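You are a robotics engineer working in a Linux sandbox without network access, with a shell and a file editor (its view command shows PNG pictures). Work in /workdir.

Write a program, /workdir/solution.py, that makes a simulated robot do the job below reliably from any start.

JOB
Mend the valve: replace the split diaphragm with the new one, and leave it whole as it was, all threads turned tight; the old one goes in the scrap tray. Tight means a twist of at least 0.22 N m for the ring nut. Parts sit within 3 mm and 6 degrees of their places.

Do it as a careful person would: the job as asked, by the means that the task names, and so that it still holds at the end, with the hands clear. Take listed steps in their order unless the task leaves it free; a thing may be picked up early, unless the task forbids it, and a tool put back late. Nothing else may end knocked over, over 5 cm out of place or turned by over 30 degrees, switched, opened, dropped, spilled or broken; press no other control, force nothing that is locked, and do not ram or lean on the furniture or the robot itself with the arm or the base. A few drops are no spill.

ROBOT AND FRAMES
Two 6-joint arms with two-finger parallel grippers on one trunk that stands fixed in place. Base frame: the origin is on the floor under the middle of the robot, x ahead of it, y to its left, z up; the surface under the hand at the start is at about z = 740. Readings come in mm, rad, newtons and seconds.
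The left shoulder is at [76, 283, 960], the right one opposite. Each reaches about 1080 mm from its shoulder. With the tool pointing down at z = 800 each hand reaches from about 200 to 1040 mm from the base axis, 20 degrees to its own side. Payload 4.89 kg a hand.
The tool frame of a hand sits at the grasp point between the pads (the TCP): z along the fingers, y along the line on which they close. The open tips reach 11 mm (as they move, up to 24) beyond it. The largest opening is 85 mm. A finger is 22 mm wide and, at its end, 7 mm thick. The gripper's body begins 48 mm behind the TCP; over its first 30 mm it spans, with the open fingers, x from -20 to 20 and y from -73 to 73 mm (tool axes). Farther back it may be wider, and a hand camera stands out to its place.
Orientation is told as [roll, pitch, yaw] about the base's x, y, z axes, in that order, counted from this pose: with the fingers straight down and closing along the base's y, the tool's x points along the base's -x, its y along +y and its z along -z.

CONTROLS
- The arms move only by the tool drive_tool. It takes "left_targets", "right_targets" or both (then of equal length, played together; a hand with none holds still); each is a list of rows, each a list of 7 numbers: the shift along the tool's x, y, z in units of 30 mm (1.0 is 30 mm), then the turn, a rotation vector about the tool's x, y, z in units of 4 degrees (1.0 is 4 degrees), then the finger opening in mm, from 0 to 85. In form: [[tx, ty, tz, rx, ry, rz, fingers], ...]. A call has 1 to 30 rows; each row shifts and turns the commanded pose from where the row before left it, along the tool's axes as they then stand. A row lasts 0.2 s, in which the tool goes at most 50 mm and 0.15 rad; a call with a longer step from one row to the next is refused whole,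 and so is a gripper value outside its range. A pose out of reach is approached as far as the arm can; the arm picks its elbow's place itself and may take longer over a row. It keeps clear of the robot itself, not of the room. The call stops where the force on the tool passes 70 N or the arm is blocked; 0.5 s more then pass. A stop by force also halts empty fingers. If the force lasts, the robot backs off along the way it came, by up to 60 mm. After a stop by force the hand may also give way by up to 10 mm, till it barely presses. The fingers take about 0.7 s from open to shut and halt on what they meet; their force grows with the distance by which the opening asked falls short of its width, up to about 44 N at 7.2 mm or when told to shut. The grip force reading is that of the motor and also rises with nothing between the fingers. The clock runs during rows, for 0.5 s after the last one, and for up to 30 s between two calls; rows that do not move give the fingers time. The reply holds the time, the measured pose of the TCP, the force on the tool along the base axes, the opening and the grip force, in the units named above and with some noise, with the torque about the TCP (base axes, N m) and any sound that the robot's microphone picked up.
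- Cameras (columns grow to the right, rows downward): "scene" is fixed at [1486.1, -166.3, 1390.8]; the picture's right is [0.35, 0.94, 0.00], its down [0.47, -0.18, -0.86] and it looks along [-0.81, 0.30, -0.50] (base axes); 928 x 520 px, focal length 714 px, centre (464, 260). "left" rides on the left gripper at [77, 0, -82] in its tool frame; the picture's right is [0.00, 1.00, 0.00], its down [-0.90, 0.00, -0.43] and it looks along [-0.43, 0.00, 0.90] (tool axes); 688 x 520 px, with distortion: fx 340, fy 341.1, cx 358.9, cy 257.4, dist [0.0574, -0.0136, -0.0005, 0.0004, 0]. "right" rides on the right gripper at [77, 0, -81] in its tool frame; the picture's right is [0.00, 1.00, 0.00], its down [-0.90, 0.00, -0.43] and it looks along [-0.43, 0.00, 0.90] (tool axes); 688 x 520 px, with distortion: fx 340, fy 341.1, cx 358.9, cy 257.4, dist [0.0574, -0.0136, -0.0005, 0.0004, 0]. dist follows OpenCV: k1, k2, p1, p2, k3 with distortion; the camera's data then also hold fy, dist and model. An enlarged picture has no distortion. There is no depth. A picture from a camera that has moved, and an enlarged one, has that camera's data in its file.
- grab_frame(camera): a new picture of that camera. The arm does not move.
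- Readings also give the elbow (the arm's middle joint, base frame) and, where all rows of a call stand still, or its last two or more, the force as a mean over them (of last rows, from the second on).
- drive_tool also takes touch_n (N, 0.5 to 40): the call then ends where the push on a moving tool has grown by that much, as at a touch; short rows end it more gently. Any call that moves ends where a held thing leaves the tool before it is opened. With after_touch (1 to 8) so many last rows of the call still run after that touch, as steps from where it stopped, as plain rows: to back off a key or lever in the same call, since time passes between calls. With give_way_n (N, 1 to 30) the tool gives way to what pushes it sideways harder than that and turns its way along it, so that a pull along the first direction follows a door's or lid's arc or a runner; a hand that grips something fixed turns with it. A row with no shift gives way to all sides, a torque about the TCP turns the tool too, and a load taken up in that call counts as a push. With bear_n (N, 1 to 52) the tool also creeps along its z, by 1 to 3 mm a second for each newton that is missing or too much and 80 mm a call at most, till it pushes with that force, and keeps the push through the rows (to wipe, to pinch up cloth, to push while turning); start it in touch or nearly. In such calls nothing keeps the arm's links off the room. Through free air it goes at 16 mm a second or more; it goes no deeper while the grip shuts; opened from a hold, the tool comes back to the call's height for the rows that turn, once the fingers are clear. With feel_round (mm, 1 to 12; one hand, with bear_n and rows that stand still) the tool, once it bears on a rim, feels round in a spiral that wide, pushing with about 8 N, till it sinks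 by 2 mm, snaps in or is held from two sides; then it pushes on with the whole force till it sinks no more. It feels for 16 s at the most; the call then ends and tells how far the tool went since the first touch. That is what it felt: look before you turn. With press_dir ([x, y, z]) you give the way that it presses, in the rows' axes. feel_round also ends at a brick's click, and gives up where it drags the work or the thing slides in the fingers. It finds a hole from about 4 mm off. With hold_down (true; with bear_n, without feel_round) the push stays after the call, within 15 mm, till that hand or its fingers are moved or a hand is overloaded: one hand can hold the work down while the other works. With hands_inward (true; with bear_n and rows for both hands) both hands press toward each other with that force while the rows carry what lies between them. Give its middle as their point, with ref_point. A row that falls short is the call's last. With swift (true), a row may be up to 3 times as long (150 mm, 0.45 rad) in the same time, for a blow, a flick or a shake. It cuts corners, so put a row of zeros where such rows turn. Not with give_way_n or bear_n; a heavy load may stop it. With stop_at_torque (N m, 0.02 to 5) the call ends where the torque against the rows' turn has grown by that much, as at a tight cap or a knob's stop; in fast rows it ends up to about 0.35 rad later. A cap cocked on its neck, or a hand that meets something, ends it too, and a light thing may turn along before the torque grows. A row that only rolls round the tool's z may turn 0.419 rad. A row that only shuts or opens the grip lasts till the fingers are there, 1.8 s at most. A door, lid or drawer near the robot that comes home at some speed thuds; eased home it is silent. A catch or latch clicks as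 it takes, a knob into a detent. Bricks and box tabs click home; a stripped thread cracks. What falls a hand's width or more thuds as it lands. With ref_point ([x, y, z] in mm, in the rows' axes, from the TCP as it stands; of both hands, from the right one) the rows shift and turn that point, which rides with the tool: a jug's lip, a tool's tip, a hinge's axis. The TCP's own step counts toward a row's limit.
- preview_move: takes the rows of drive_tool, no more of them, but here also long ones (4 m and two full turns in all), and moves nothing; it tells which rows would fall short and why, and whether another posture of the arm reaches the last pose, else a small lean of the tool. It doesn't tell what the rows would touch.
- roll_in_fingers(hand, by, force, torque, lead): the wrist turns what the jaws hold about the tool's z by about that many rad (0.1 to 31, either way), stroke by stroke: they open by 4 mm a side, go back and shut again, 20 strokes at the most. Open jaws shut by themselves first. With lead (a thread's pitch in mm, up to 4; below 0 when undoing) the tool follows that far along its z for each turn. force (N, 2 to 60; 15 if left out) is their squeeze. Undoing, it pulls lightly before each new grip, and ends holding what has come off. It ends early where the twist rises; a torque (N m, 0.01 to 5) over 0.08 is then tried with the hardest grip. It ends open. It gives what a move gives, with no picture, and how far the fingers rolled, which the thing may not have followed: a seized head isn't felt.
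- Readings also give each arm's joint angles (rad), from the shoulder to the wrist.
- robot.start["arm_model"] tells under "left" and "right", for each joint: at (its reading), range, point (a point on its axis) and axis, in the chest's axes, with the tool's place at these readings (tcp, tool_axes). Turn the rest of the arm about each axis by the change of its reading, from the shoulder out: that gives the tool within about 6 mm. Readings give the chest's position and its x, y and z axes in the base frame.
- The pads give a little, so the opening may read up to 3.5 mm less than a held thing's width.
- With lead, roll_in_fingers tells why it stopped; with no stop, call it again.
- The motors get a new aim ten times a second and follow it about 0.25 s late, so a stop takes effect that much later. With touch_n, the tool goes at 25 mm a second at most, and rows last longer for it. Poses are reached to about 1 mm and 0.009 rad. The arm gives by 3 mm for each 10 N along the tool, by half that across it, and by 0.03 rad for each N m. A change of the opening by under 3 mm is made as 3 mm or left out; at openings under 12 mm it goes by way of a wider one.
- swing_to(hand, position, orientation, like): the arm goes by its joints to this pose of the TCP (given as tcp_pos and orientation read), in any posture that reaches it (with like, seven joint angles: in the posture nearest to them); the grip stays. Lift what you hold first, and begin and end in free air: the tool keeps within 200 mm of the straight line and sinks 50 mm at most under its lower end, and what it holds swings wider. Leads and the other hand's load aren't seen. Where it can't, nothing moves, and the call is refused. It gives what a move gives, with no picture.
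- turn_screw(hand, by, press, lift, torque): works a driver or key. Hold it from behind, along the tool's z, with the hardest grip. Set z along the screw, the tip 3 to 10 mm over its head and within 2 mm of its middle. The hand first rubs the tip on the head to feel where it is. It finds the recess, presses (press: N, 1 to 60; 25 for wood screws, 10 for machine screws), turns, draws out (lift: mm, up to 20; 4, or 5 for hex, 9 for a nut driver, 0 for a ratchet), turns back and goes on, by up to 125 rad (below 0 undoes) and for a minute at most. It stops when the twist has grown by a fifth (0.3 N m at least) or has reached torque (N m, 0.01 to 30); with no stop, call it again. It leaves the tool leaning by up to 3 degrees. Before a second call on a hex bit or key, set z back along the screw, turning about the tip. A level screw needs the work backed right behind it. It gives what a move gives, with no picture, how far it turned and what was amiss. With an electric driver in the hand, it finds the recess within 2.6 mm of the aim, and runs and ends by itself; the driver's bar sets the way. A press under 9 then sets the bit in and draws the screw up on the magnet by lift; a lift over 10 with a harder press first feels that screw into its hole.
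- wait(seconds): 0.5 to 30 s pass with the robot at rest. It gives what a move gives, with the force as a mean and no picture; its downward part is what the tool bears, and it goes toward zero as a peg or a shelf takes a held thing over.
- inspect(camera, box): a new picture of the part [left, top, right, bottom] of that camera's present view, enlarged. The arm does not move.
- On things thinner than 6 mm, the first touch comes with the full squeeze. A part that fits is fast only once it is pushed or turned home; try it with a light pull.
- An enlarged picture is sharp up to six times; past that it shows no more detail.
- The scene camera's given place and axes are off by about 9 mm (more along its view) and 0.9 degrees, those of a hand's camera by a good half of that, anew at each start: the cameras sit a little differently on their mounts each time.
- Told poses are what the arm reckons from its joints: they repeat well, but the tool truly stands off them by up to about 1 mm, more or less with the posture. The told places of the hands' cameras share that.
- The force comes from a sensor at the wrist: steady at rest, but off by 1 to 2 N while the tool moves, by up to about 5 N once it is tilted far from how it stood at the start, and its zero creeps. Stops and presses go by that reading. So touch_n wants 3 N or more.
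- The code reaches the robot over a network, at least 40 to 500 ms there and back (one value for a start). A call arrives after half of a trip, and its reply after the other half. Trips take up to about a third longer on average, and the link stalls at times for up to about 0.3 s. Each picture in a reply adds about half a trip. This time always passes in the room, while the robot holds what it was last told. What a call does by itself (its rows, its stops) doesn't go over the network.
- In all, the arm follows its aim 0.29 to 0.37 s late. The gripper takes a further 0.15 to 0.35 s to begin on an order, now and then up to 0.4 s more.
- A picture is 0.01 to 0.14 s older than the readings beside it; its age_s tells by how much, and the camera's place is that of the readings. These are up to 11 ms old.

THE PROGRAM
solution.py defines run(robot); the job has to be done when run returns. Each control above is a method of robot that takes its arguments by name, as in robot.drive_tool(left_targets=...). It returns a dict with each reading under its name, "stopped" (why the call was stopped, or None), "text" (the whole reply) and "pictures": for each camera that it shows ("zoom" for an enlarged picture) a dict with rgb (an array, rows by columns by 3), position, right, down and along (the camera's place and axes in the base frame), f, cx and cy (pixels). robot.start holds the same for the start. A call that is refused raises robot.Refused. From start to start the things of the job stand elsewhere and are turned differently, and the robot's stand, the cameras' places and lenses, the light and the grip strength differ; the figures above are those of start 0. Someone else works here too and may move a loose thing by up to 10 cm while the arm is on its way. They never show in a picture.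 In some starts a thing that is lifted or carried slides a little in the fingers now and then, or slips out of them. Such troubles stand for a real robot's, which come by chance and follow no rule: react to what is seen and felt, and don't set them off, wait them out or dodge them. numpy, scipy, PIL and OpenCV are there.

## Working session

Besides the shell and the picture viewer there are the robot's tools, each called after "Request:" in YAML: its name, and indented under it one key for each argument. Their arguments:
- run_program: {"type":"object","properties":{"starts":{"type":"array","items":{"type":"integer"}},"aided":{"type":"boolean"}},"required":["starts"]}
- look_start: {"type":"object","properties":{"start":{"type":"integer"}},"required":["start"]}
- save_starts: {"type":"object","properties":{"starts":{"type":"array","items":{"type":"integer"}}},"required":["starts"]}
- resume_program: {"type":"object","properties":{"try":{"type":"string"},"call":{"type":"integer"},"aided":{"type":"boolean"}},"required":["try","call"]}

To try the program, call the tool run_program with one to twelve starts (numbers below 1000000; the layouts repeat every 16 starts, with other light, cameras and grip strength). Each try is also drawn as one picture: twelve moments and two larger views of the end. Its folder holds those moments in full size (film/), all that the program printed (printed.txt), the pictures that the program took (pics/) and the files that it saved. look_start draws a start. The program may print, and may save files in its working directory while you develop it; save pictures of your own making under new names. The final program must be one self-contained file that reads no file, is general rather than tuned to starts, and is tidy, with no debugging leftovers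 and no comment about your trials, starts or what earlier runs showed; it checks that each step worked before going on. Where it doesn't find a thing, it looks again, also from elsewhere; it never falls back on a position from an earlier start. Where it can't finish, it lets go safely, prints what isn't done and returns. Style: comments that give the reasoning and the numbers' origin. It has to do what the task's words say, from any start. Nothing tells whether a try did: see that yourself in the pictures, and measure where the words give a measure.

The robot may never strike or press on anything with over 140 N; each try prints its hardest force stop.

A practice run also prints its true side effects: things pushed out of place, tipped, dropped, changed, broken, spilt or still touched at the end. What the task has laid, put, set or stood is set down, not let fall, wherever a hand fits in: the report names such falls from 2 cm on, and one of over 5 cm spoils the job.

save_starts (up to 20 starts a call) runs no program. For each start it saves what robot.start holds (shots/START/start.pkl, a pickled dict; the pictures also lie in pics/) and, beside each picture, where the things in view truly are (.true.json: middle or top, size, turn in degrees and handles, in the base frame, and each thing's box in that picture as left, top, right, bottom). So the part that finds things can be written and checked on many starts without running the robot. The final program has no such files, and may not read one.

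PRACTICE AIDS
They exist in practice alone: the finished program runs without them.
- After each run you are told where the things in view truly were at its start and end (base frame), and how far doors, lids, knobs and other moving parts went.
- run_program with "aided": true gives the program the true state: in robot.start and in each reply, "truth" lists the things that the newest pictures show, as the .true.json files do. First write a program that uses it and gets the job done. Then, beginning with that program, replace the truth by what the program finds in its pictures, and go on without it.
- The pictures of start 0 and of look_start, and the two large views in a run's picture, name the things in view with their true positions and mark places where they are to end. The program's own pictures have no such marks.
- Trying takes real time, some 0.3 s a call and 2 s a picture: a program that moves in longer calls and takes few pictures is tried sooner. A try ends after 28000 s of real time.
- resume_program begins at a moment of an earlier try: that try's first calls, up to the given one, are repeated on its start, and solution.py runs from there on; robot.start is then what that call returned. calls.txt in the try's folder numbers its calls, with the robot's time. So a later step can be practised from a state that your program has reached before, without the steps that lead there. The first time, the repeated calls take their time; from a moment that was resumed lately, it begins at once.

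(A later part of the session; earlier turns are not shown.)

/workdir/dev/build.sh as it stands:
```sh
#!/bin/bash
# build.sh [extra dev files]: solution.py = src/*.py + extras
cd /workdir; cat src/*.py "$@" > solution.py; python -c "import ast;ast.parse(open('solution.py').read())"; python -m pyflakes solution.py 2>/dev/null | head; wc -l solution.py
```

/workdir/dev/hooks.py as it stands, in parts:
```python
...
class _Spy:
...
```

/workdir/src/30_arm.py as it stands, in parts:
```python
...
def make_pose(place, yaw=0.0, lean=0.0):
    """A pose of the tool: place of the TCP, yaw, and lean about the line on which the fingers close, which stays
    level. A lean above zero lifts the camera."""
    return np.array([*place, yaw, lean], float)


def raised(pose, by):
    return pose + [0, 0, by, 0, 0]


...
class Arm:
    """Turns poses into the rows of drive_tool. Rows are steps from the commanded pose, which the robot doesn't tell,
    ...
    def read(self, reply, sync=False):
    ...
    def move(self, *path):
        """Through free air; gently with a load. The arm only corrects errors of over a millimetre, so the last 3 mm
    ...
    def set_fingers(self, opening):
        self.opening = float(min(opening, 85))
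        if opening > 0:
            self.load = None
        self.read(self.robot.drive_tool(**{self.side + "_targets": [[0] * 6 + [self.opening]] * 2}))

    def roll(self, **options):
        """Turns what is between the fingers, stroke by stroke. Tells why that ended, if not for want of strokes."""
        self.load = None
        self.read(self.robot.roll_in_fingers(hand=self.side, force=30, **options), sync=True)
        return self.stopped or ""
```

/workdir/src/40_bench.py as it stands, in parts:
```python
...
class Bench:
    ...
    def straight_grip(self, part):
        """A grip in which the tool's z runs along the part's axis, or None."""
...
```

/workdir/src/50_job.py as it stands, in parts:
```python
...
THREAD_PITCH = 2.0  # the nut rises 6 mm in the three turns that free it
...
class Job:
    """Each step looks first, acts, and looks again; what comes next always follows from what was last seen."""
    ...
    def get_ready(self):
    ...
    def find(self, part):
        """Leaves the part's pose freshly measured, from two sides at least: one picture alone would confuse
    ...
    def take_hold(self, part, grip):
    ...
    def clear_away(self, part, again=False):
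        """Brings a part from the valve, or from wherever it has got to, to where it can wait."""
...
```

Request:
run_program:
  starts: [55,61]
  aided: true

```text
start 55: the program ran to its end; ended at 705 s after 297 calls; force stops 0; side effects: none; picture: runs/026_start55/film.png
truly, at the start (base frame, mm): new diaphragm middle [735.0, 103.0, 754.0], turned 10.0 degrees; solenoid coil middle [850.0, 130.0, 823.0], turned 0.0 degrees; ring nut middle [850.0, 130.0, 795.0], turned 0.0 degrees; retaining cap middle [850.0, 130.0, 848.0], turned 0.0 degrees; scrap tray top [605.0, -26.0, 744.0], turned 9.0 degrees; scrap tray middle [605.0, -26.0, 751.0], turned 9.0 degrees; leaflet middle [845.0, 348.0, 873.0], turned 12.0 degrees
truly, at the end (base frame, mm): new diaphragm middle [735.0, 103.0, 754.0], turned 10.0 degrees; guide tube middle [850.0, 130.0, 821.0], turned 0.0 degrees; solenoid coil middle [760.0, -49.0, 758.0], turned 0.0 degrees; ring nut middle [850.0, 130.0, 795.0], turned -25.0 degrees; retaining cap middle [800.0, 11.0, 747.0], turned 0.0 degrees; scrap tray top [605.0, -26.0, 744.0], turned 9.0 degrees; leaflet middle [845.0, 348.0, 873.0], turned 12.0 degrees; scrap tray middle [605.0, -26.0, 751.0], turned 9.0 degrees

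start 61: the program ran to its end; ended at 741 s after 297 calls; force stops 0; side effects: none; picture: runs/026_start61/film.png
truly, at the start (base frame, mm): new diaphragm middle [935.0, 167.0, 754.0], turned 136.0 degrees; solenoid coil middle [900.0, 230.0, 823.0], turned 0.0 degrees; ring nut middle [900.0, 230.0, 795.0], turned 0.0 degrees; retaining cap middle [900.0, 230.0, 848.0], turned 0.0 degrees; scrap tray top [818.0, 64.0, 744.0], turned 157.0 degrees; scrap tray middle [818.0, 64.0, 751.0], turned 157.0 degrees; leaflet middle [760.0, 403.0, 873.0], turned 5.0 degrees
truly, at the end (base frame, mm): new diaphragm middle [935.0, 167.0, 754.0], turned 136.0 degrees; guide tube middle [900.0, 230.0, 821.0], turned 0.0 degrees; solenoid coil middle [720.0, 150.0, 758.0], turned 0.0 degrees; ring nut middle [900.0, 230.0, 795.0], turned -29.0 degrees; retaining cap middle [780.0, 190.0, 747.0], turned 0.0 degrees; scrap tray top [818.0, 64.0, 744.0], turned 157.0 degrees; scrap tray middle [818.0, 64.0, 751.0], turned 157.0 degrees; leaflet middle [760.0, 403.0, 873.0], turned 5.0 degrees
```

```bash
cd /workdir && cut -c1-200 runs/026_start55/log.txt | grep -v "!!" | sed -n '8,120p'; grep -A19 "tightened zero" runs/026_start61/log.txt | cut -c1-120
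```

```text
   #52 let go [799.1   9.8 747.8] t0 truth [800, 11, 747] t0 lean=0
   #57 ok cap [798.7  10.8 748.5] t0 truth [800, 11, 747] t0 n=1 [t1 s0.86 c0.90 sc91 | t180 s0.58 c0.90 sc49]
   #61 ok coil [849.2 129.7 824.1] t0 truth [850, 130, 823] t0 n=2 [t0 s0.86 c0.84 sc379]
   #70 hold yaw=0 lean=0->0 off=[-0.4 -0.1  0.4] w=37.2
   #77 let go [759.1 -49.7 759.2] t0 truth [760, -49, 758] t0 lean=-0
   #82 ok coil [759.9 -48.9 758.1] t0 truth [760, -49, 758] t0 n=1 [t0 s0.87 c0.84 sc199 | t180 s0.86 c0.84 sc193]
   #87 hold yaw=0 lean=0->0 off=[-0.3 -0.7  0.1] w=52.8
as found zero -0.08
   hand   -1.0 yaw     0.7 torque  0.090 nut 1.0 z 795.0 None []
   hand   -2.0 yaw     1.7 torque  0.110 nut 1.0 z 795.0 None []
   hand   -3.0 yaw     2.5 torque -0.040 nut 2.0 z 795.0 None []
   hand   -4.0 yaw     4.0 torque  0.100 nut 4.0 z 795.0 None []
   hand   -5.0 yaw     5.0 torque  0.030 nut 5.0 z 795.0 None []
   hand   -6.0 yaw     6.1 torque  0.110 nut 6.0 z 795.0 None []
   hand   -8.0 yaw     8.0 torque  0.140 nut 8.0 z 795.0 None []
   hand  -10.0 yaw    10.0 torque  0.070 nut 10.0 z 795.0 None []
   hand  -12.0 yaw    12.1 torque  0.100 nut 12.0 z 795.0 None []
   hand  -14.0 yaw    14.1 torque  0.060 nut 14.0 z 795.0 None []
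   hand  -16.0 yaw    16.1 torque  0.060 nut 16.0 z 795.0 None []
   hand  -18.0 yaw    17.9 torque  0.050 nut 18.0 z 795.0 None []
   hand  -23.0 yaw    22.8 torque  0.060 nut 23.0 z 795.0 None []
   hand  -28.0 yaw    27.9 torque  0.070 nut 28.0 z 796.0 None []
   hand  -33.0 yaw    32.8 torque  0.060 nut 32.0 z 796.0 None []
   hand  -38.0 yaw    37.9 torque  0.060 nut 38.0 z 796.0 None []
   hand  -43.0 yaw    42.8 torque  0.050 nut 42.0 z 796.0 None []
   hand  -48.0 yaw    48.0 torque  0.050 nut 48.0 z 796.0 None []
   #131 ok ring nut [849.2 129.7 796.2] t0 truth [850, 130, 796] t0 n=2 [t1 s0.80 c0.78 sc210]
   #140 hold yaw=0 lean=0->0 off=[-0.5 -0.8  0.4] w=52.8
    #141 roll_in_fingers t=349 p=[849.8, 128.7, 814.9] F=[0.4, 1.8, -0.4] w=66.0  ['fingers rolled: -15.01']
    #142 roll_in_fingers t=367 p=[849.2, 129.3, 821.2] F=[0.4, 1.3, -1.2] w=52.8 it has come off its thread and is still held ['fingers rolled: -3.142']
   #149 let go [ 719.9 -119.9  751.5] t0 truth [721, -120, 750] t0 lean=0
   #154 ok ring nut [ 720.  -120.   750.5] t0 truth [721, -120, 750] t0 n=1 [t1 s0.83 c0.86 sc150 | t180 s0.32 c0.82 sc10]
   #158 ok ring nut [ 720.2 -119.9  750.3] t0 truth [721, -120, 750] t0 n=2 [t1 s0.78 c0.86 sc281 | t179 s0.30 c0.82 sc1]
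   #166 hold yaw=0 lean=0->0 off=[-0.2  0.4  0. ] w=52.1
   #175 let go [849.3 128.8 802.2] t1 truth [850, 130, 801] t0 lean=-0
   #182 ok ring nut [849.2 129.7 802. ] t0 truth [850, 130, 801] t0 n=2 [t0 s0.77 c0.84 sc202]
   #190 hold yaw=0 lean=0->0 off=[ 0.1 -0.8  0.1] w=52.1
    #191 roll_in_fingers t=552 p=[848.7, 128.6, 809.9] F=[0.6, 2.1, 0.1] w=65.3  ['fingers rolled: 18.5']
    #192 roll_in_fingers t=576 p=[848.8, 127.8, 809.9] F=[0.7, 2.2, 0.1] w=66.0 the twist at the wrist rose to the torque asked for ['fingers rolled: 0.489']
   #199 ok ring nut [849.2 129.7 795.9] t0 truth [850, 130, 795] t0 n=2 [t1 s0.82 c0.79 sc222]
after tighten {'name': 'ring nut', 'centre': [850.0, 130.0, 795.0], 'size': [53.0, 53.0, 19.0], 'yaw': -24.0, 'tilt': 0, 'foot_top_z': [786.0, 805.0]}
   #207 hold yaw=0 lean=0->0 off=[ 0.1 -0.6  0.4] w=52.8
tightened zero 0.17
   hand   -1.0 yaw     0.3 torque -0.300 nut -24.0 z 795.0 None []
   hand   -2.0 yaw     0.9 torque -0.620 nut -24.0 z 795.0 None []
   hand   -3.0 yaw     2.1 torque -0.350 nut -23.0 z 795.0 None []
   hand   -4.0 yaw     3.1 torque -0.530 nut -22.0 z 795.0 None []
   hand   -5.0 yaw     4.4 torque -0.340 nut -21.0 z 795.0 None []
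   hand   -6.0 yaw     5.2 torque -0.480 nut -21.0 z 795.0 None []
   hand   -8.0 yaw     7.1 torque -0.320 nut -19.0 z 795.0 None []
   hand  -10.0 yaw     9.7 torque -0.250 nut -17.0 z 795.0 None []
   hand  -12.0 yaw    11.5 torque -0.270 nut -15.0 z 795.0 None []
   hand  -14.0 yaw    13.4 torque -0.250 nut -13.0 z 795.0 None []
   hand  -16.0 yaw    15.5 torque -0.160 nut -11.0 z 795.0 None []
   hand  -18.0 yaw    17.5 torque -0.210 nut -9.0 z 795.0 None []
   hand  -23.0 yaw    22.8 torque -0.160 nut -4.0 z 795.0 None []
   hand  -28.0 yaw    27.5 torque -0.210 nut 1.0 z 795.0 None []
   hand  -33.0 yaw    32.7 torque -0.200 nut 6.0 z 795.0 None []
   hand  -38.0 yaw    37.7 torque -0.200 nut 11.0 z 796.0 None []
   hand  -43.0 yaw    42.6 torque -0.200 nut 16.0 z 796.0 None []
   hand  -48.0 yaw    47.7 torque -0.190 nut 21.0 z 796.0 None []
   #254 hold yaw=0 lean=0->0 off=[ 0.2 -0.6 -0.1] w=52.8
forward zero -0.03
   hand    5.0 yaw    -4.7 torque  0.040 nut 16.0 z 796.0 None []
   hand   10.0 yaw    -9.9 torque  0.020 nut 11.0 z 796.0 None []
   hand   15.0 yaw   -15.0 torque  0.040 nut 6.0 z 795.0 None []
   hand   20.0 yaw   -19.9 torque  0.030 nut 1.0 z 795.0 None []
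   hand   25.0 yaw   -24.8 torque  0.020 nut -4.0 z 795.0 None []
   hand   30.0 yaw   -30.1 torque -0.010 nut -9.0 z 795.0 None []
   hand   32.0 yaw   -32.1 torque  0.040 nut -11.0 z 795.0 None []
   hand   34.0 yaw   -33.7 torque  0.050 nut -13.0 z 795.0 None []
   hand   36.0 yaw   -35.7 torque -0.030 nut -15.0 z 795.0 None []
   hand   38.0 yaw   -37.4 torque  0.220 nut -16.0 z 795.0 None []
   hand   40.0 yaw   -39.8 torque  0.240 nut -19.0 z 795.0 None []
   hand   42.0 yaw   -41.3 torque  0.340 nut -20.0 z 795.0 None []
   hand   44.0 yaw   -43.2 torque  0.380 nut -22.0 z 795.0 None []
   hand   46.0 yaw   -45.1 torque  0.480 nut -23.0 z 795.0 None []
   hand   48.0 yaw   -46.9 torque  0.500 nut -24.0 z 795.0 None []
   hand   50.0 yaw   -49.3 torque  0.400 nut -24.0 z 795.0 None []
   hand   52.0 yaw   -51.2 torque  0.440 nut -25.0 z 795.0 None []
   hand   54.0 yaw   -53.1 torque  0.410 nut -25.0 z 795.0 None []
   hand   56.0 yaw   -55.2 torque  0.410 nut -25.0 z 795.0 None []
   hand   58.0 yaw   -57.3 torque  0.330 nut -25.0 z 795.0 None []
tightened zero -0.19
   hand   -1.0 yaw     0.8 torque  0.290 nut -23.0 z 795.0 None []
   hand   -2.0 yaw     1.9 torque  0.170 nut -22.0 z 795.0 None []
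   hand   -3.0 yaw     3.0 torque  0.220 nut -21.0 z 795.0 None []
   hand   -4.0 yaw     4.1 torque  0.060 nut -20.0 z 795.0 None []
   hand   -5.0 yaw     5.2 torque  0.330 nut -19.0 z 795.0 None []
   hand   -6.0 yaw     5.8 torque  0.230 nut -18.0 z 795.0 None []
   hand   -8.0 yaw     7.9 torque  0.070 nut -16.0 z 795.0 None []
   hand  -10.0 yaw    10.1 torque  0.160 nut -14.0 z 795.0 None []
   hand  -12.0 yaw    11.8 torque  0.140 nut -12.0 z 795.0 None []
   hand  -14.0 yaw    13.9 torque  0.250 nut -10.0 z 795.0 None []
   hand  -16.0 yaw    16.0 torque  0.170 nut -8.0 z 795.0 None []
   hand  -18.0 yaw    18.1 torque  0.230 nut -6.0 z 795.0 None []
   hand  -23.0 yaw    23.0 torque  0.210 nut -1.0 z 795.0 None []
   hand  -28.0 yaw    27.8 torque  0.160 nut 4.0 z 795.0 None []
   hand  -33.0 yaw    32.9 torque  0.230 nut 9.0 z 796.0 None []
   hand  -38.0 yaw    38.1 torque  0.180 nut 14.0 z 796.0 None []
   hand  -43.0 yaw    42.8 torque  0.210 nut 19.0 z 796.0 None []
   hand  -48.0 yaw    47.9 torque  0.140 nut 24.0 z 796.0 None []
   #254 hold yaw=0 lean=0->0 off=[ 0.2 -0.4  0.2] w=52.8
```

```bash
cd /workdir && grep -E "roll_in|after tighten" runs/026_start61/log.txt | cut -c1-220; grep -A22 "forward zero" runs/026_start61/log.txt | cut -c1-120;  grep -A12 "as found zero" runs/026_start61/log.txt | cut -c1-120
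```

```text
    #146 roll_in_fingers t=377 p=[900.2, 229.9, 814.0] F=[0.4, -0.4, -1.1] w=65.6  ['fingers rolled: -15.184']
    #147 roll_in_fingers t=396 p=[899.8, 230.1, 820.6] F=[0.2, -0.6, -1.4] w=52.8 it has come off its thread and is still held ['fingers rolled: -3.142']
    #194 roll_in_fingers t=583 p=[900.2, 229.6, 808.4] F=[-0.1, -0.7, -1.6] w=65.1  ['fingers rolled: 18.326']
    #195 roll_in_fingers t=607 p=[900.1, 229.6, 808.7] F=[0.0, 0.1, -1.2] w=65.6 the twist at the wrist rose to the torque asked for ['fingers rolled: 0.646']
after tighten {'name': 'ring nut', 'centre': [900.0, 230.0, 795.0], 'size': [53.0, 53.0, 19.0], 'yaw': -23.0, 'tilt': 0, 'foot_top_z': [786.0, 805.0]}
forward zero 0.04
   hand    5.0 yaw    -5.0 torque -0.010 nut 19.0 z 796.0 None []
   hand   10.0 yaw    -9.7 torque  0.010 nut 14.0 z 796.0 None []
   hand   15.0 yaw   -14.7 torque -0.070 nut 9.0 z 796.0 None []
   hand   20.0 yaw   -19.7 torque  0.000 nut 4.0 z 795.0 None []
   hand   25.0 yaw   -24.9 torque -0.010 nut -1.0 z 795.0 None []
   hand   30.0 yaw   -30.1 torque -0.080 nut -6.0 z 795.0 None []
   hand   32.0 yaw   -31.8 torque -0.060 nut -8.0 z 795.0 None []
   hand   34.0 yaw   -33.9 torque -0.060 nut -10.0 z 795.0 None []
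   hand   36.0 yaw   -35.9 torque -0.100 nut -12.0 z 795.0 None []
   hand   38.0 yaw   -38.0 torque  0.000 nut -14.0 z 795.0 None []
   hand   40.0 yaw   -39.9 torque  0.010 nut -16.0 z 795.0 None []
   hand   42.0 yaw   -41.7 torque  0.050 nut -18.0 z 795.0 None []
   hand   44.0 yaw   -43.4 torque  0.250 nut -20.0 z 795.0 None []
   hand   46.0 yaw   -45.2 torque  0.300 nut -21.0 z 795.0 None []
   hand   48.0 yaw   -47.2 torque  0.310 nut -23.0 z 795.0 None []
   hand   50.0 yaw   -49.0 torque  0.440 nut -25.0 z 795.0 None []
   hand   52.0 yaw   -50.9 torque  0.470 nut -27.0 z 795.0 None []
   hand   54.0 yaw   -52.7 torque  0.590 nut -28.0 z 795.0 None []
   hand   56.0 yaw   -55.0 torque  0.610 nut -29.0 z 795.0 None []
   hand   58.0 yaw   -56.7 torque  0.570 nut -29.0 z 795.0 None []
as found zero 0.09
   hand   -1.0 yaw     1.0 torque -0.210 nut 1.0 z 795.0 None []
   hand   -2.0 yaw     1.9 torque -0.080 nut 2.0 z 795.0 None []
   hand   -3.0 yaw     3.0 torque -0.040 nut 3.0 z 795.0 None []
   hand   -4.0 yaw     4.1 torque  0.010 nut 4.0 z 795.0 None []
   hand   -5.0 yaw     4.7 torque -0.170 nut 5.0 z 795.0 None []
   hand   -6.0 yaw     5.8 torque -0.150 nut 6.0 z 795.0 None []
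   hand   -8.0 yaw     8.0 torque -0.140 nut 8.0 z 795.0 None []
   hand  -10.0 yaw    10.0 torque -0.050 nut 10.0 z 795.0 None []
   hand  -12.0 yaw    11.7 torque -0.120 nut 11.0 z 795.0 None []
   hand  -14.0 yaw    13.8 torque -0.040 nut 13.0 z 795.0 None []
   hand  -16.0 yaw    15.9 torque -0.090 nut 16.0 z 795.0 None []
   hand  -18.0 yaw    17.9 torque -0.090 nut 18.0 z 795.0 None []
```

```bash
cd /workdir && cat > dev/x_torque.py <<'E'


def run(robot):
    robot = _Spy(robot)
    try:
        idle = Arm(robot, "right"); idle.move(make_pose((450, -450, max(idle.place[2], 1050))))
        j = Job(robot); _J[:] = [j]; b = j.bench; arm = j.arm
        j.get_ready(); j.find(b.new); j.clear_away(b.cap); j.clear_away(b.coil)
        for torque in (0.35, 0.35, 0.35, 0.45, 0.45, 0.8):
            grip = b.straight_grip(b.nut); j.take_hold(b.nut, grip)
            arm.roll(by=-1.2, lead=-THREAD_PITCH)
            out = []
            for _ in range(2):
                why = arm.roll(by=6, lead=THREAD_PITCH, torque=torque); robot.inspect(camera='left', box=[250, 150, 450, 350])
                out.append((why, _T['ring nut']['yaw']))
                if 'torque asked' in why: break
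            print(torque, out)
            arm.set_fingers(grip.opening); arm.move(raised(arm.pose, 25))
    except Exception: print(_tb.format_exc()[-1500:])
E
dev/build.sh dev/hooks.py dev/x_torque.py
```

```text
1770 solution.py
```

Request:
run_program:
  starts: [55,61,1,3,5,7,8,9]
  aided: true

```text
start 55: the program ran to its end; ended at 535 s after 158 calls; force stops 0; side effects: none; picture: runs/027_start55/film.png
truly, at the start (base frame, mm): new diaphragm middle [735.0, 103.0, 754.0], turned 10.0 degrees; solenoid coil middle [850.0, 130.0, 823.0], turned 0.0 degrees; ring nut middle [850.0, 130.0, 795.0], turned 0.0 degrees; retaining cap middle [850.0, 130.0, 848.0], turned 0.0 degrees; scrap tray top [605.0, -26.0, 744.0], turned 9.0 degrees; scrap tray middle [605.0, -26.0, 751.0], turned 9.0 degrees; leaflet middle [845.0, 348.0, 873.0], turned 12.0 degrees
truly, at the end (base frame, mm): new diaphragm middle [735.0, 103.0, 754.0], turned 10.0 degrees; guide tube middle [850.0, 130.0, 821.0], turned 0.0 degrees; solenoid coil middle [760.0, -49.0, 758.0], turned 0.0 degrees; ring nut middle [850.0, 130.0, 795.0], turned -19.0 degrees; retaining cap middle [800.0, 11.0, 747.0], turned 0.0 degrees; scrap tray top [605.0, -26.0, 744.0], turned 9.0 degrees; leaflet middle [845.0, 348.0, 873.0], turned 12.0 degrees; scrap tray middle [605.0, -26.0, 751.0], turned 9.0 degrees
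0.35 [('the twist at the wrist rose to the torque asked for', -2.0)]
0.35 [('the twist at the wrist rose to the torque asked for', 1.0)]
0.35 [('the twist at the wrist rose to the torque asked for', -3.0)]
0.45 [('the twist at the wrist rose to the torque asked for', -7.0)]
0.45 [('the twist at the wrist rose to the torque asked for', -15.0)]
0.8 [('', -18.0), ('', -19.0)]

start 61: the program ran to its end; ended at 507 s after 156 calls; force stops 0; side effects: none; picture: runs/027_start61/film.png
truly, at the start (base frame, mm): new diaphragm middle [935.0, 167.0, 754.0], turned 136.0 degrees; solenoid coil middle [900.0, 230.0, 823.0], turned 0.0 degrees; ring nut middle [900.0, 230.0, 795.0], turned 0.0 degrees; retaining cap middle [900.0, 230.0, 848.0], turned 0.0 degrees; scrap tray top [818.0, 64.0, 744.0], turned 157.0 degrees; scrap tray middle [818.0, 64.0, 751.0], turned 157.0 degrees; leaflet middle [760.0, 403.0, 873.0], turned 5.0 degrees
truly, at the end (base frame, mm): new diaphragm middle [935.0, 167.0, 754.0], turned 136.0 degrees; guide tube middle [900.0, 230.0, 821.0], turned 0.0 degrees; solenoid coil middle [720.0, 151.0, 758.0], turned -1.0 degrees; ring nut middle [900.0, 230.0, 795.0], turned -20.0 degrees; retaining cap middle [780.0, 190.0, 747.0], turned 0.0 degrees; scrap tray top [818.0, 64.0, 744.0], turned 157.0 degrees; scrap tray middle [818.0, 64.0, 751.0], turned 157.0 degrees; leaflet middle [760.0, 403.0, 873.0], turned 5.0 degrees
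0.35 [('the twist at the wrist rose to the torque asked for', -2.0)]
0.35 [('the twist at the wrist rose to the torque asked for', 0.0)]
0.35 [('the twist at the wrist rose to the torque asked for', -1.0)]
0.45 [('the twist at the wrist rose to the torque asked for', -10.0)]
0.45 [('the twist at the wrist rose to the torque asked for', -15.0)]
0.8 [('the twist at the wrist rose to the torque asked for', -20.0)]

start 1: the program ran to its end; ended at 508 s after 160 calls; force stops 0; side effects: none; picture: runs/027_start1/film.png
truly, at the start (base frame, mm): new diaphragm middle [774.0, 30.0, 754.0], turned 36.0 degrees; solenoid coil middle [900.0, 130.0, 823.0], turned 0.0 degrees; ring nut middle [900.0, 130.0, 795.0], turned 0.0 degrees; retaining cap middle [900.0, 130.0, 848.0], turned 0.0 degrees; scrap tray top [671.0, 138.0, 744.0], turned -31.0 degrees; leaflet middle [778.0, 407.0, 873.0], turned 3.0 degrees; scrap tray middle [671.0, 138.0, 751.0], turned -31.0 degrees
truly, at the end (base frame, mm): new diaphragm middle [774.0, 30.0, 754.0], turned 36.0 degrees; guide tube middle [900.0, 130.0, 821.0], turned 0.0 degrees; solenoid coil middle [699.0, 9.0, 758.0], turned 0.0 degrees; ring nut middle [900.0, 130.0, 795.0], turned -17.0 degrees; retaining cap middle [770.0, -41.0, 747.0], turned 0.0 degrees; scrap tray top [671.0, 138.0, 744.0], turned -31.0 degrees; scrap tray middle [671.0, 138.0, 751.0], turned -31.0 degrees; leaflet middle [778.0, 407.0, 873.0], turned 3.0 degrees
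0.35 [('the twist at the wrist rose to the torque asked for', -3.0)]
0.35 [('the twist at the wrist rose to the torque asked for', -2.0)]
0.35 [('the twist at the wrist rose to the torque asked for', -3.0)]
0.45 [('the twist at the wrist rose to the torque asked for', -7.0)]
0.45 [('the twist at the wrist rose to the torque asked for', -16.0)]
0.8 [('the twist at the wrist rose to the torque asked for', -17.0)]

start 3: the program ran to its end; ended at 543 s after 159 calls; force stops 0; side effects: none; picture: runs/027_start3/film.png
truly, at the start (base frame, mm): new diaphragm middle [643.0, 191.0, 754.0], turned 145.0 degrees; solenoid coil middle [850.0, 180.0, 823.0], turned 0.0 degrees; ring nut middle [850.0, 180.0, 795.0], turned 0.0 degrees; retaining cap middle [850.0, 180.0, 848.0], turned 0.0 degrees; scrap tray top [550.0, 74.0, 744.0], turned -35.0 degrees; leaflet middle [728.0, 418.0, 873.0], turned -2.0 degrees; scrap tray middle [550.0, 74.0, 751.0], turned -35.0 degrees
truly, at the end (base frame, mm): new diaphragm middle [643.0, 191.0, 754.0], turned 145.0 degrees; guide tube middle [850.0, 180.0, 821.0], turned 0.0 degrees; solenoid coil middle [740.0, 60.0, 758.0], turned 0.0 degrees; ring nut middle [850.0, 180.0, 795.0], turned -17.0 degrees; retaining cap middle [810.0, 60.0, 747.0], turned 0.0 degrees; scrap tray top [550.0, 74.0, 744.0], turned -35.0 degrees; leaflet middle [728.0, 418.0, 873.0], turned -2.0 degrees; scrap tray middle [550.0, 74.0, 751.0], turned -35.0 degrees
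0.35 [('the twist at the wrist rose to the torque asked for', -9.0)]
0.35 [('the twist at the wrist rose to the torque asked for', -12.0)]
0.35 [('the twist at the wrist rose to the torque asked for', -6.0)]
0.45 [('the twist at the wrist rose to the torque asked for', -12.0)]
0.45 [('the twist at the wrist rose to the torque asked for', -7.0)]
0.8 [('', -15.0), ('', -17.0)]

start 5: the program ran to its end; ended at 513 s after 157 calls; force stops 0; side effects: none; picture: runs/027_start5/film.png
truly, at the start (base frame, mm): new diaphragm middle [787.0, 41.0, 754.0], turned -38.0 degrees; solenoid coil middle [900.0, 130.0, 823.0], turned 0.0 degrees; ring nut middle [900.0, 130.0, 795.0], turned 0.0 degrees; retaining cap middle [900.0, 130.0, 848.0], turned 0.0 degrees; scrap tray top [646.0, 101.0, 744.0], turned 106.0 degrees; scrap tray middle [646.0, 101.0, 751.0], turned 106.0 degrees; leaflet middle [916.0, 437.0, 873.0], turned 5.0 degrees
truly, at the end (base frame, mm): new diaphragm middle [787.0, 41.0, 754.0], turned -38.0 degrees; guide tube middle [900.0, 130.0, 821.0], turned 0.0 degrees; solenoid coil middle [760.0, 110.0, 758.0], turned 0.0 degrees; ring nut middle [900.0, 130.0, 795.0], turned -18.0 degrees; retaining cap middle [780.0, -29.0, 747.0], turned -1.0 degrees; scrap tray top [646.0, 101.0, 744.0], turned 106.0 degrees; scrap tray middle [646.0, 101.0, 751.0], turned 106.0 degrees; leaflet middle [916.0, 437.0, 873.0], turned 5.0 degrees
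0.35 [('the twist at the wrist rose to the torque asked for', -5.0)]
0.35 [('the twist at the wrist rose to the torque asked for', -5.0)]
0.35 [('the twist at the wrist rose to the torque asked for', -13.0)]
0.45 [('the twist at the wrist rose to the torque asked for', -17.0)]
0.45 [('the twist at the wrist rose to the torque asked for', -13.0)]
0.8 [('the twist at the wrist rose to the torque asked for', -18.0)]

start 7: the program ran to its end; ended at 569 s after 159 calls; force stops 0; side effects: none; picture: runs/027_start7/film.png
truly, at the start (base frame, mm): new diaphragm middle [736.0, 102.0, 754.0], turned 10.0 degrees; solenoid coil middle [850.0, 130.0, 823.0], turned 0.0 degrees; ring nut middle [850.0, 130.0, 795.0], turned 0.0 degrees; retaining cap middle [850.0, 130.0, 848.0], turned 0.0 degrees; scrap tray top [605.0, -26.0, 744.0], turned 9.0 degrees; scrap tray middle [605.0, -26.0, 751.0], turned 9.0 degrees
truly, at the end (base frame, mm): new diaphragm middle [736.0, 102.0, 754.0], turned 10.0 degrees; guide tube middle [850.0, 130.0, 821.0], turned 0.0 degrees; solenoid coil middle [750.0, -40.0, 758.0], turned 0.0 degrees; ring nut middle [850.0, 130.0, 795.0], turned -16.0 degrees; retaining cap middle [800.0, 11.0, 747.0], turned 0.0 degrees; scrap tray top [605.0, -26.0, 744.0], turned 9.0 degrees; leaflet middle [846.0, 347.0, 873.0], turned 12.0 degrees; scrap tray middle [605.0, -26.0, 751.0], turned 9.0 degrees
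0.35 [('the twist at the wrist rose to the torque asked for', -9.0)]
0.35 [('the twist at the wrist rose to the torque asked for', -12.0)]
0.35 [('the twist at the wrist rose to the torque asked for', -6.0)]
0.45 [('the twist at the wrist rose to the torque asked for', -12.0)]
0.45 [('the twist at the wrist rose to the torque asked for', -12.0)]
0.8 [('', -15.0), ('', -16.0)]

start 8: the program ran to its end; ended at 470 s after 155 calls; force stops 0; side effects: none; picture: runs/027_start8/film.png
truly, at the start (base frame, mm): new diaphragm middle [750.0, 50.0, 754.0], turned 28.0 degrees; solenoid coil middle [850.0, 130.0, 823.0], turned 0.0 degrees; ring nut middle [850.0, 130.0, 795.0], turned 0.0 degrees; retaining cap middle [850.0, 130.0, 848.0], turned 0.0 degrees; scrap tray top [573.0, -41.0, 744.0], turned 27.0 degrees; leaflet middle [881.0, 328.0, 873.0], turned 7.0 degrees; scrap tray middle [573.0, -41.0, 751.0], turned 27.0 degrees
truly, at the end (base frame, mm): new diaphragm middle [750.0, 50.0, 754.0], turned 28.0 degrees; guide tube middle [850.0, 130.0, 821.0], turned 0.0 degrees; solenoid coil middle [770.0, -42.0, 758.0], turned 5.0 degrees; ring nut middle [850.0, 130.0, 795.0], turned -17.0 degrees; retaining cap middle [810.0, 19.0, 747.0], turned -1.0 degrees; scrap tray top [573.0, -41.0, 744.0], turned 27.0 degrees; leaflet middle [881.0, 328.0, 873.0], turned 7.0 degrees; scrap tray middle [573.0, -41.0, 751.0], turned 27.0 degrees
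0.35 [('the twist at the wrist rose to the torque asked for', -5.0)]
0.35 [('the twist at the wrist rose to the torque asked for', -13.0)]
0.35 [('the twist at the wrist rose to the torque asked for', -7.0)]
0.45 [('the twist at the wrist rose to the torque asked for', -18.0)]
0.45 [('the twist at the wrist rose to the torque asked for', -18.0)]
0.8 [('the twist at the wrist rose to the torque asked for', -17.0)]

start 9: the program ran to its end; ended at 475 s after 157 calls; force stops 0; side effects: none; picture: runs/027_start9/film.png
truly, at the start (base frame, mm): new diaphragm middle [649.0, 71.0, 754.0], turned -127.0 degrees; solenoid coil middle [850.0, 180.0, 823.0], turned 0.0 degrees; ring nut middle [850.0, 180.0, 795.0], turned 0.0 degrees; retaining cap middle [850.0, 180.0, 848.0], turned 0.0 degrees; scrap tray top [542.0, 165.0, 744.0], turned -1.0 degrees; leaflet middle [878.0, 406.0, 873.0], turned 17.0 degrees
truly, at the end (base frame, mm): new diaphragm middle [649.0, 71.0, 754.0], turned -127.0 degrees; guide tube middle [850.0, 180.0, 821.0], turned 0.0 degrees; solenoid coil middle [739.0, 59.0, 758.0], turned 0.0 degrees; ring nut middle [850.0, 180.0, 795.0], turned -20.0 degrees; retaining cap middle [810.0, 59.0, 747.0], turned 0.0 degrees; scrap tray top [542.0, 165.0, 744.0], turned -1.0 degrees; leaflet middle [878.0, 406.0, 873.0], turned 17.0 degrees; scrap tray middle [542.0, 165.0, 751.0], turned -1.0 degrees
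0.35 [('the twist at the wrist rose to the torque asked for', -3.0)]
0.35 [('the twist at the wrist rose to the torque asked for', -15.0)]
0.35 [('the twist at the wrist rose to the torque asked for', -4.0)]
0.45 [('the twist at the wrist rose to the torque asked for', -7.0)]
0.45 [('the twist at the wrist rose to the torque asked for', -10.0)]
0.8 [('the twist at the wrist rose to the torque asked for', -20.0)]
```

```bash
cd /workdir && grep -h "heard" runs/027_start*/log.txt | cut -c1-200 | sort | uniq -c | head; grep -h roll_in runs/027_start55/log.txt runs/027_start3/log.txt | cut -c1-200; cat > dev/x_torque.py <<'E'


def run(robot):
    robot = _Spy(robot)
    try:
        idle = Arm(robot, "right"); idle.move(make_pose((450, -450, max(idle.place[2], 1050))))
        j = Job(robot); _J[:] = [j]; b = j.bench; arm = j.arm
        j.get_ready(); j.find(b.new); j.clear_away(b.cap); j.clear_away(b.coil)
        def yaw():
            robot.inspect(camera='left', box=[250, 150, 450, 350]); return _T['ring nut']['yaw']
        def tq(n=4): return np.array([robot.wait(seconds=0.5)['left_wrist_torque'][2] for _ in range(n)])
        def rot(deg, per, **k):
            n = int(round(abs(deg) / per)); r = None
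            while n > 0:
                r = robot.drive_tool(left_targets=[[0, 0, 0, 0, 0, np.sign(deg) * per / 4, 0]] * min(n, 30), **k); n -= 30
                if r['stopped']: break
            return r
        grip = b.straight_grip(b.nut)
        zero = tq().mean(); print('zero', zero)
        j.take_hold(b.nut, grip); print('gripped', tq() - zero, yaw())
        np.set_printoptions(precision=2)
        for T in (0.2, 0.1):
            r = rot(-3, 0.5, stop_at_torque=T); print('undo', T, r['stopped'], round(r['left_wrist_torque'][2] - zero, 2), yaw())
        rot(-24, 3); print('loose', tq() - zero, yaw())
        for T in (0.05, 0.1, 0.15, 0.22, 0.3, 0.4):
            r = rot(60, 0.7, stop_at_torque=T); print('fwd', T, (r['stopped'] or '')[:60], round(r['left_wrist_torque'][2] - zero, 2), tq() - zero, yaw())
            rot(-(25 - yaw()), 3)
        for k in range(20):
            r = rot(2.5, 0.5); print('step', round(r['left_wrist_torque'][2] - zero, 2), tq() - zero, yaw(), round(np.degrees(r['left_orientation'][2]), 1))
        for k in range(12):
            r = rot(-2.5, 2.5); print('back', round(r['left_wrist_torque'][2] - zero, 2), tq(3) - zero, yaw(), round(np.degrees(r['left_orientation'][2]), 1))
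        arm.read(r, sync=True); arm.set_fingers(grip.opening); arm.move(raised(arm.pose, 25))
    except Exception: print(_tb.format_exc()[-1500:])
E
dev/build.sh dev/hooks.py dev/x_torque.py
```

```text
      1     #46 drive_tool t=124 p=[850.5, 179.6, 895.9] F=[-0.1, 0.2, 0.3] w=28.1  ['heard: pop']
      1     #48 drive_tool t=122 p=[849.2, 178.3, 895.6] F=[0.2, 0.0, -0.3] w=28.1  ['heard: pop']
      1     #48 drive_tool t=132 p=[899.8, 130.9, 894.9] F=[0.3, -0.3, -1.0] w=28.1  ['heard: pop']
      1     #49 drive_tool t=125 p=[900.1, 129.9, 894.5] F=[-0.3, 0.1, 0.3] w=28.1  ['heard: pop']
      1     #49 drive_tool t=126 p=[849.2, 129.9, 896.0] F=[0.2, 0.3, -0.4] w=28.1  ['heard: pop']
      1     #49 drive_tool t=129 p=[850.1, 128.2, 895.8] F=[-0.2, -0.2, -0.2] w=28.0  ['heard: pop']
      1     #49 drive_tool t=137 p=[850.7, 130.3, 894.7] F=[-0.7, -0.6, -0.8] w=28.2  ['heard: pop']
      1     #49 drive_tool t=138 p=[901.5, 230.0, 895.0] F=[0.2, 0.0, -0.7] w=27.9  ['heard: pop']
    #91 roll_in_fingers t=226 p=[849.9, 129.1, 810.1] F=[0.3, 1.7, 0.2] w=66.0  ['fingers rolled: -1.204']
    #92 roll_in_fingers t=243 p=[849.4, 129.1, 810.0] F=[0.7, 1.3, 0.1] w=66.5 the twist at the wrist rose to the torque asked for ['fingers rolled: 1.169']
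    #104 roll_in_fingers t=270 p=[849.3, 127.7, 810.6] F=[0.6, 1.5, 0.1] w=66.0  ['fingers rolled: -1.204']
    #105 roll_in_fingers t=286 p=[850.0, 128.8, 810.8] F=[0.5, 1.1, 0.1] w=66.5 the twist at the wrist rose to the torque asked for ['fingers rolled: 1.152']
    #115 roll_in_fingers t=310 p=[849.4, 128.5, 810.3] F=[0.5, 1.9, 0.3] w=66.0  ['fingers rolled: -1.204']
    #116 roll_in_fingers t=326 p=[849.3, 129.0, 810.0] F=[0.8, 0.8, -0.2] w=66.5 the twist at the wrist rose to the torque asked for ['fingers rolled: 1.169']
    #128 roll_in_fingers t=353 p=[849.6, 128.4, 810.1] F=[0.8, 1.6, -0.1] w=66.0  ['fingers rolled: -1.204']
    #129 roll_in_fingers t=370 p=[850.3, 128.8, 809.9] F=[0.4, 1.8, -0.7] w=66.5 the twist at the wrist rose to the torque asked for ['fingers rolled: 1.152']
    #141 roll_in_fingers t=406 p=[849.3, 127.7, 809.7] F=[0.7, 1.6, -0.3] w=66.5  ['fingers rolled: -1.204']
    #142 roll_in_fingers t=422 p=[849.6, 129.0, 809.0] F=[0.4, 1.9, 0.5] w=65.5 the twist at the wrist rose to the torque asked for ['fingers rolled: 1.065']
    #152 roll_in_fingers t=454 p=[850.8, 131.2, 809.8] F=[-0.3, 1.8, -0.2] w=65.5  ['fingers rolled: -1.204']
    #153 roll_in_fingers t=487 p=[849.7, 128.9, 811.0] F=[0.3, 1.8, 0.0] w=66.5  ['fingers rolled: 6.004']
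    #155 roll_in_fingers t=532 p=[849.7, 128.2, 812.5] F=[0.7, 1.9, 0.8] w=66.0  ['fingers rolled: 6.004']
    #91 roll_in_fingers t=228 p=[850.8, 179.8, 811.0] F=[0.2, 0.4, 0.8] w=66.5  ['fingers rolled: -1.204']
    #92 roll_in_fingers t=245 p=[850.8, 180.1, 810.8] F=[-0.5, 0.8, 0.4] w=66.5 the twist at the wrist rose to the torque asked for ['fingers rolled: 1.379']
    #104 roll_in_fingers t=281 p=[850.6, 179.7, 810.1] F=[0.1, 0.3, 0.1] w=65.5  ['fingers rolled: -1.204']
    #105 roll_in_fingers t=296 p=[850.7, 180.3, 809.8] F=[0.0, 0.4, 0.4] w=65.5 the twist at the wrist rose to the torque asked for ['fingers rolled: 1.065']
    #117 roll_in_fingers t=331 p=[850.8, 179.5, 809.5] F=[0.0, 0.1, 0.5] w=65.5  ['fingers rolled: -1.204']
    #118 roll_in_fingers t=347 p=[850.9, 180.7, 809.6] F=[0.0, 0.8, 0.1] w=66.0 the twist at the wrist rose to the torque asked for ['fingers rolled: 0.663']
    #130 roll_in_fingers t=384 p=[850.7, 180.3, 809.9] F=[-0.1, 0.0, 0.1] w=66.5  ['fingers rolled: -1.204']
    #131 roll_in_fingers t=400 p=[850.6, 180.3, 809.3] F=[-0.2, 1.2, 0.3] w=65.5 the twist at the wrist rose to the torque asked for ['fingers rolled: 1.065']
    #140 roll_in_fingers t=431 p=[851.0, 180.9, 810.3] F=[-0.4, 0.6, 0.4] w=65.5  ['fingers rolled: -1.204']
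    #141 roll_in_fingers t=446 p=[850.7, 180.4, 810.3] F=[0.4, 1.0, 0.4] w=66.0 the twist at the wrist rose to the torque asked for ['fingers rolled: 0.489']
    #153 roll_in_fingers t=484 p=[850.5, 179.7, 809.5] F=[0.0, 0.6, 0.0] w=66.5  ['fingers rolled: -1.204']
    #154 roll_in_fingers t=506 p=[850.6, 180.3, 809.9] F=[0.3, 0.8, 0.3] w=65.5  ['fingers rolled: 6.004']
    #156 roll_in_fingers t=540 p=[852.3, 179.5, 811.1] F=[0.4, 0.8, 0.1] w=66.0  ['fingers rolled: 6.004']
1784 solution.py
```

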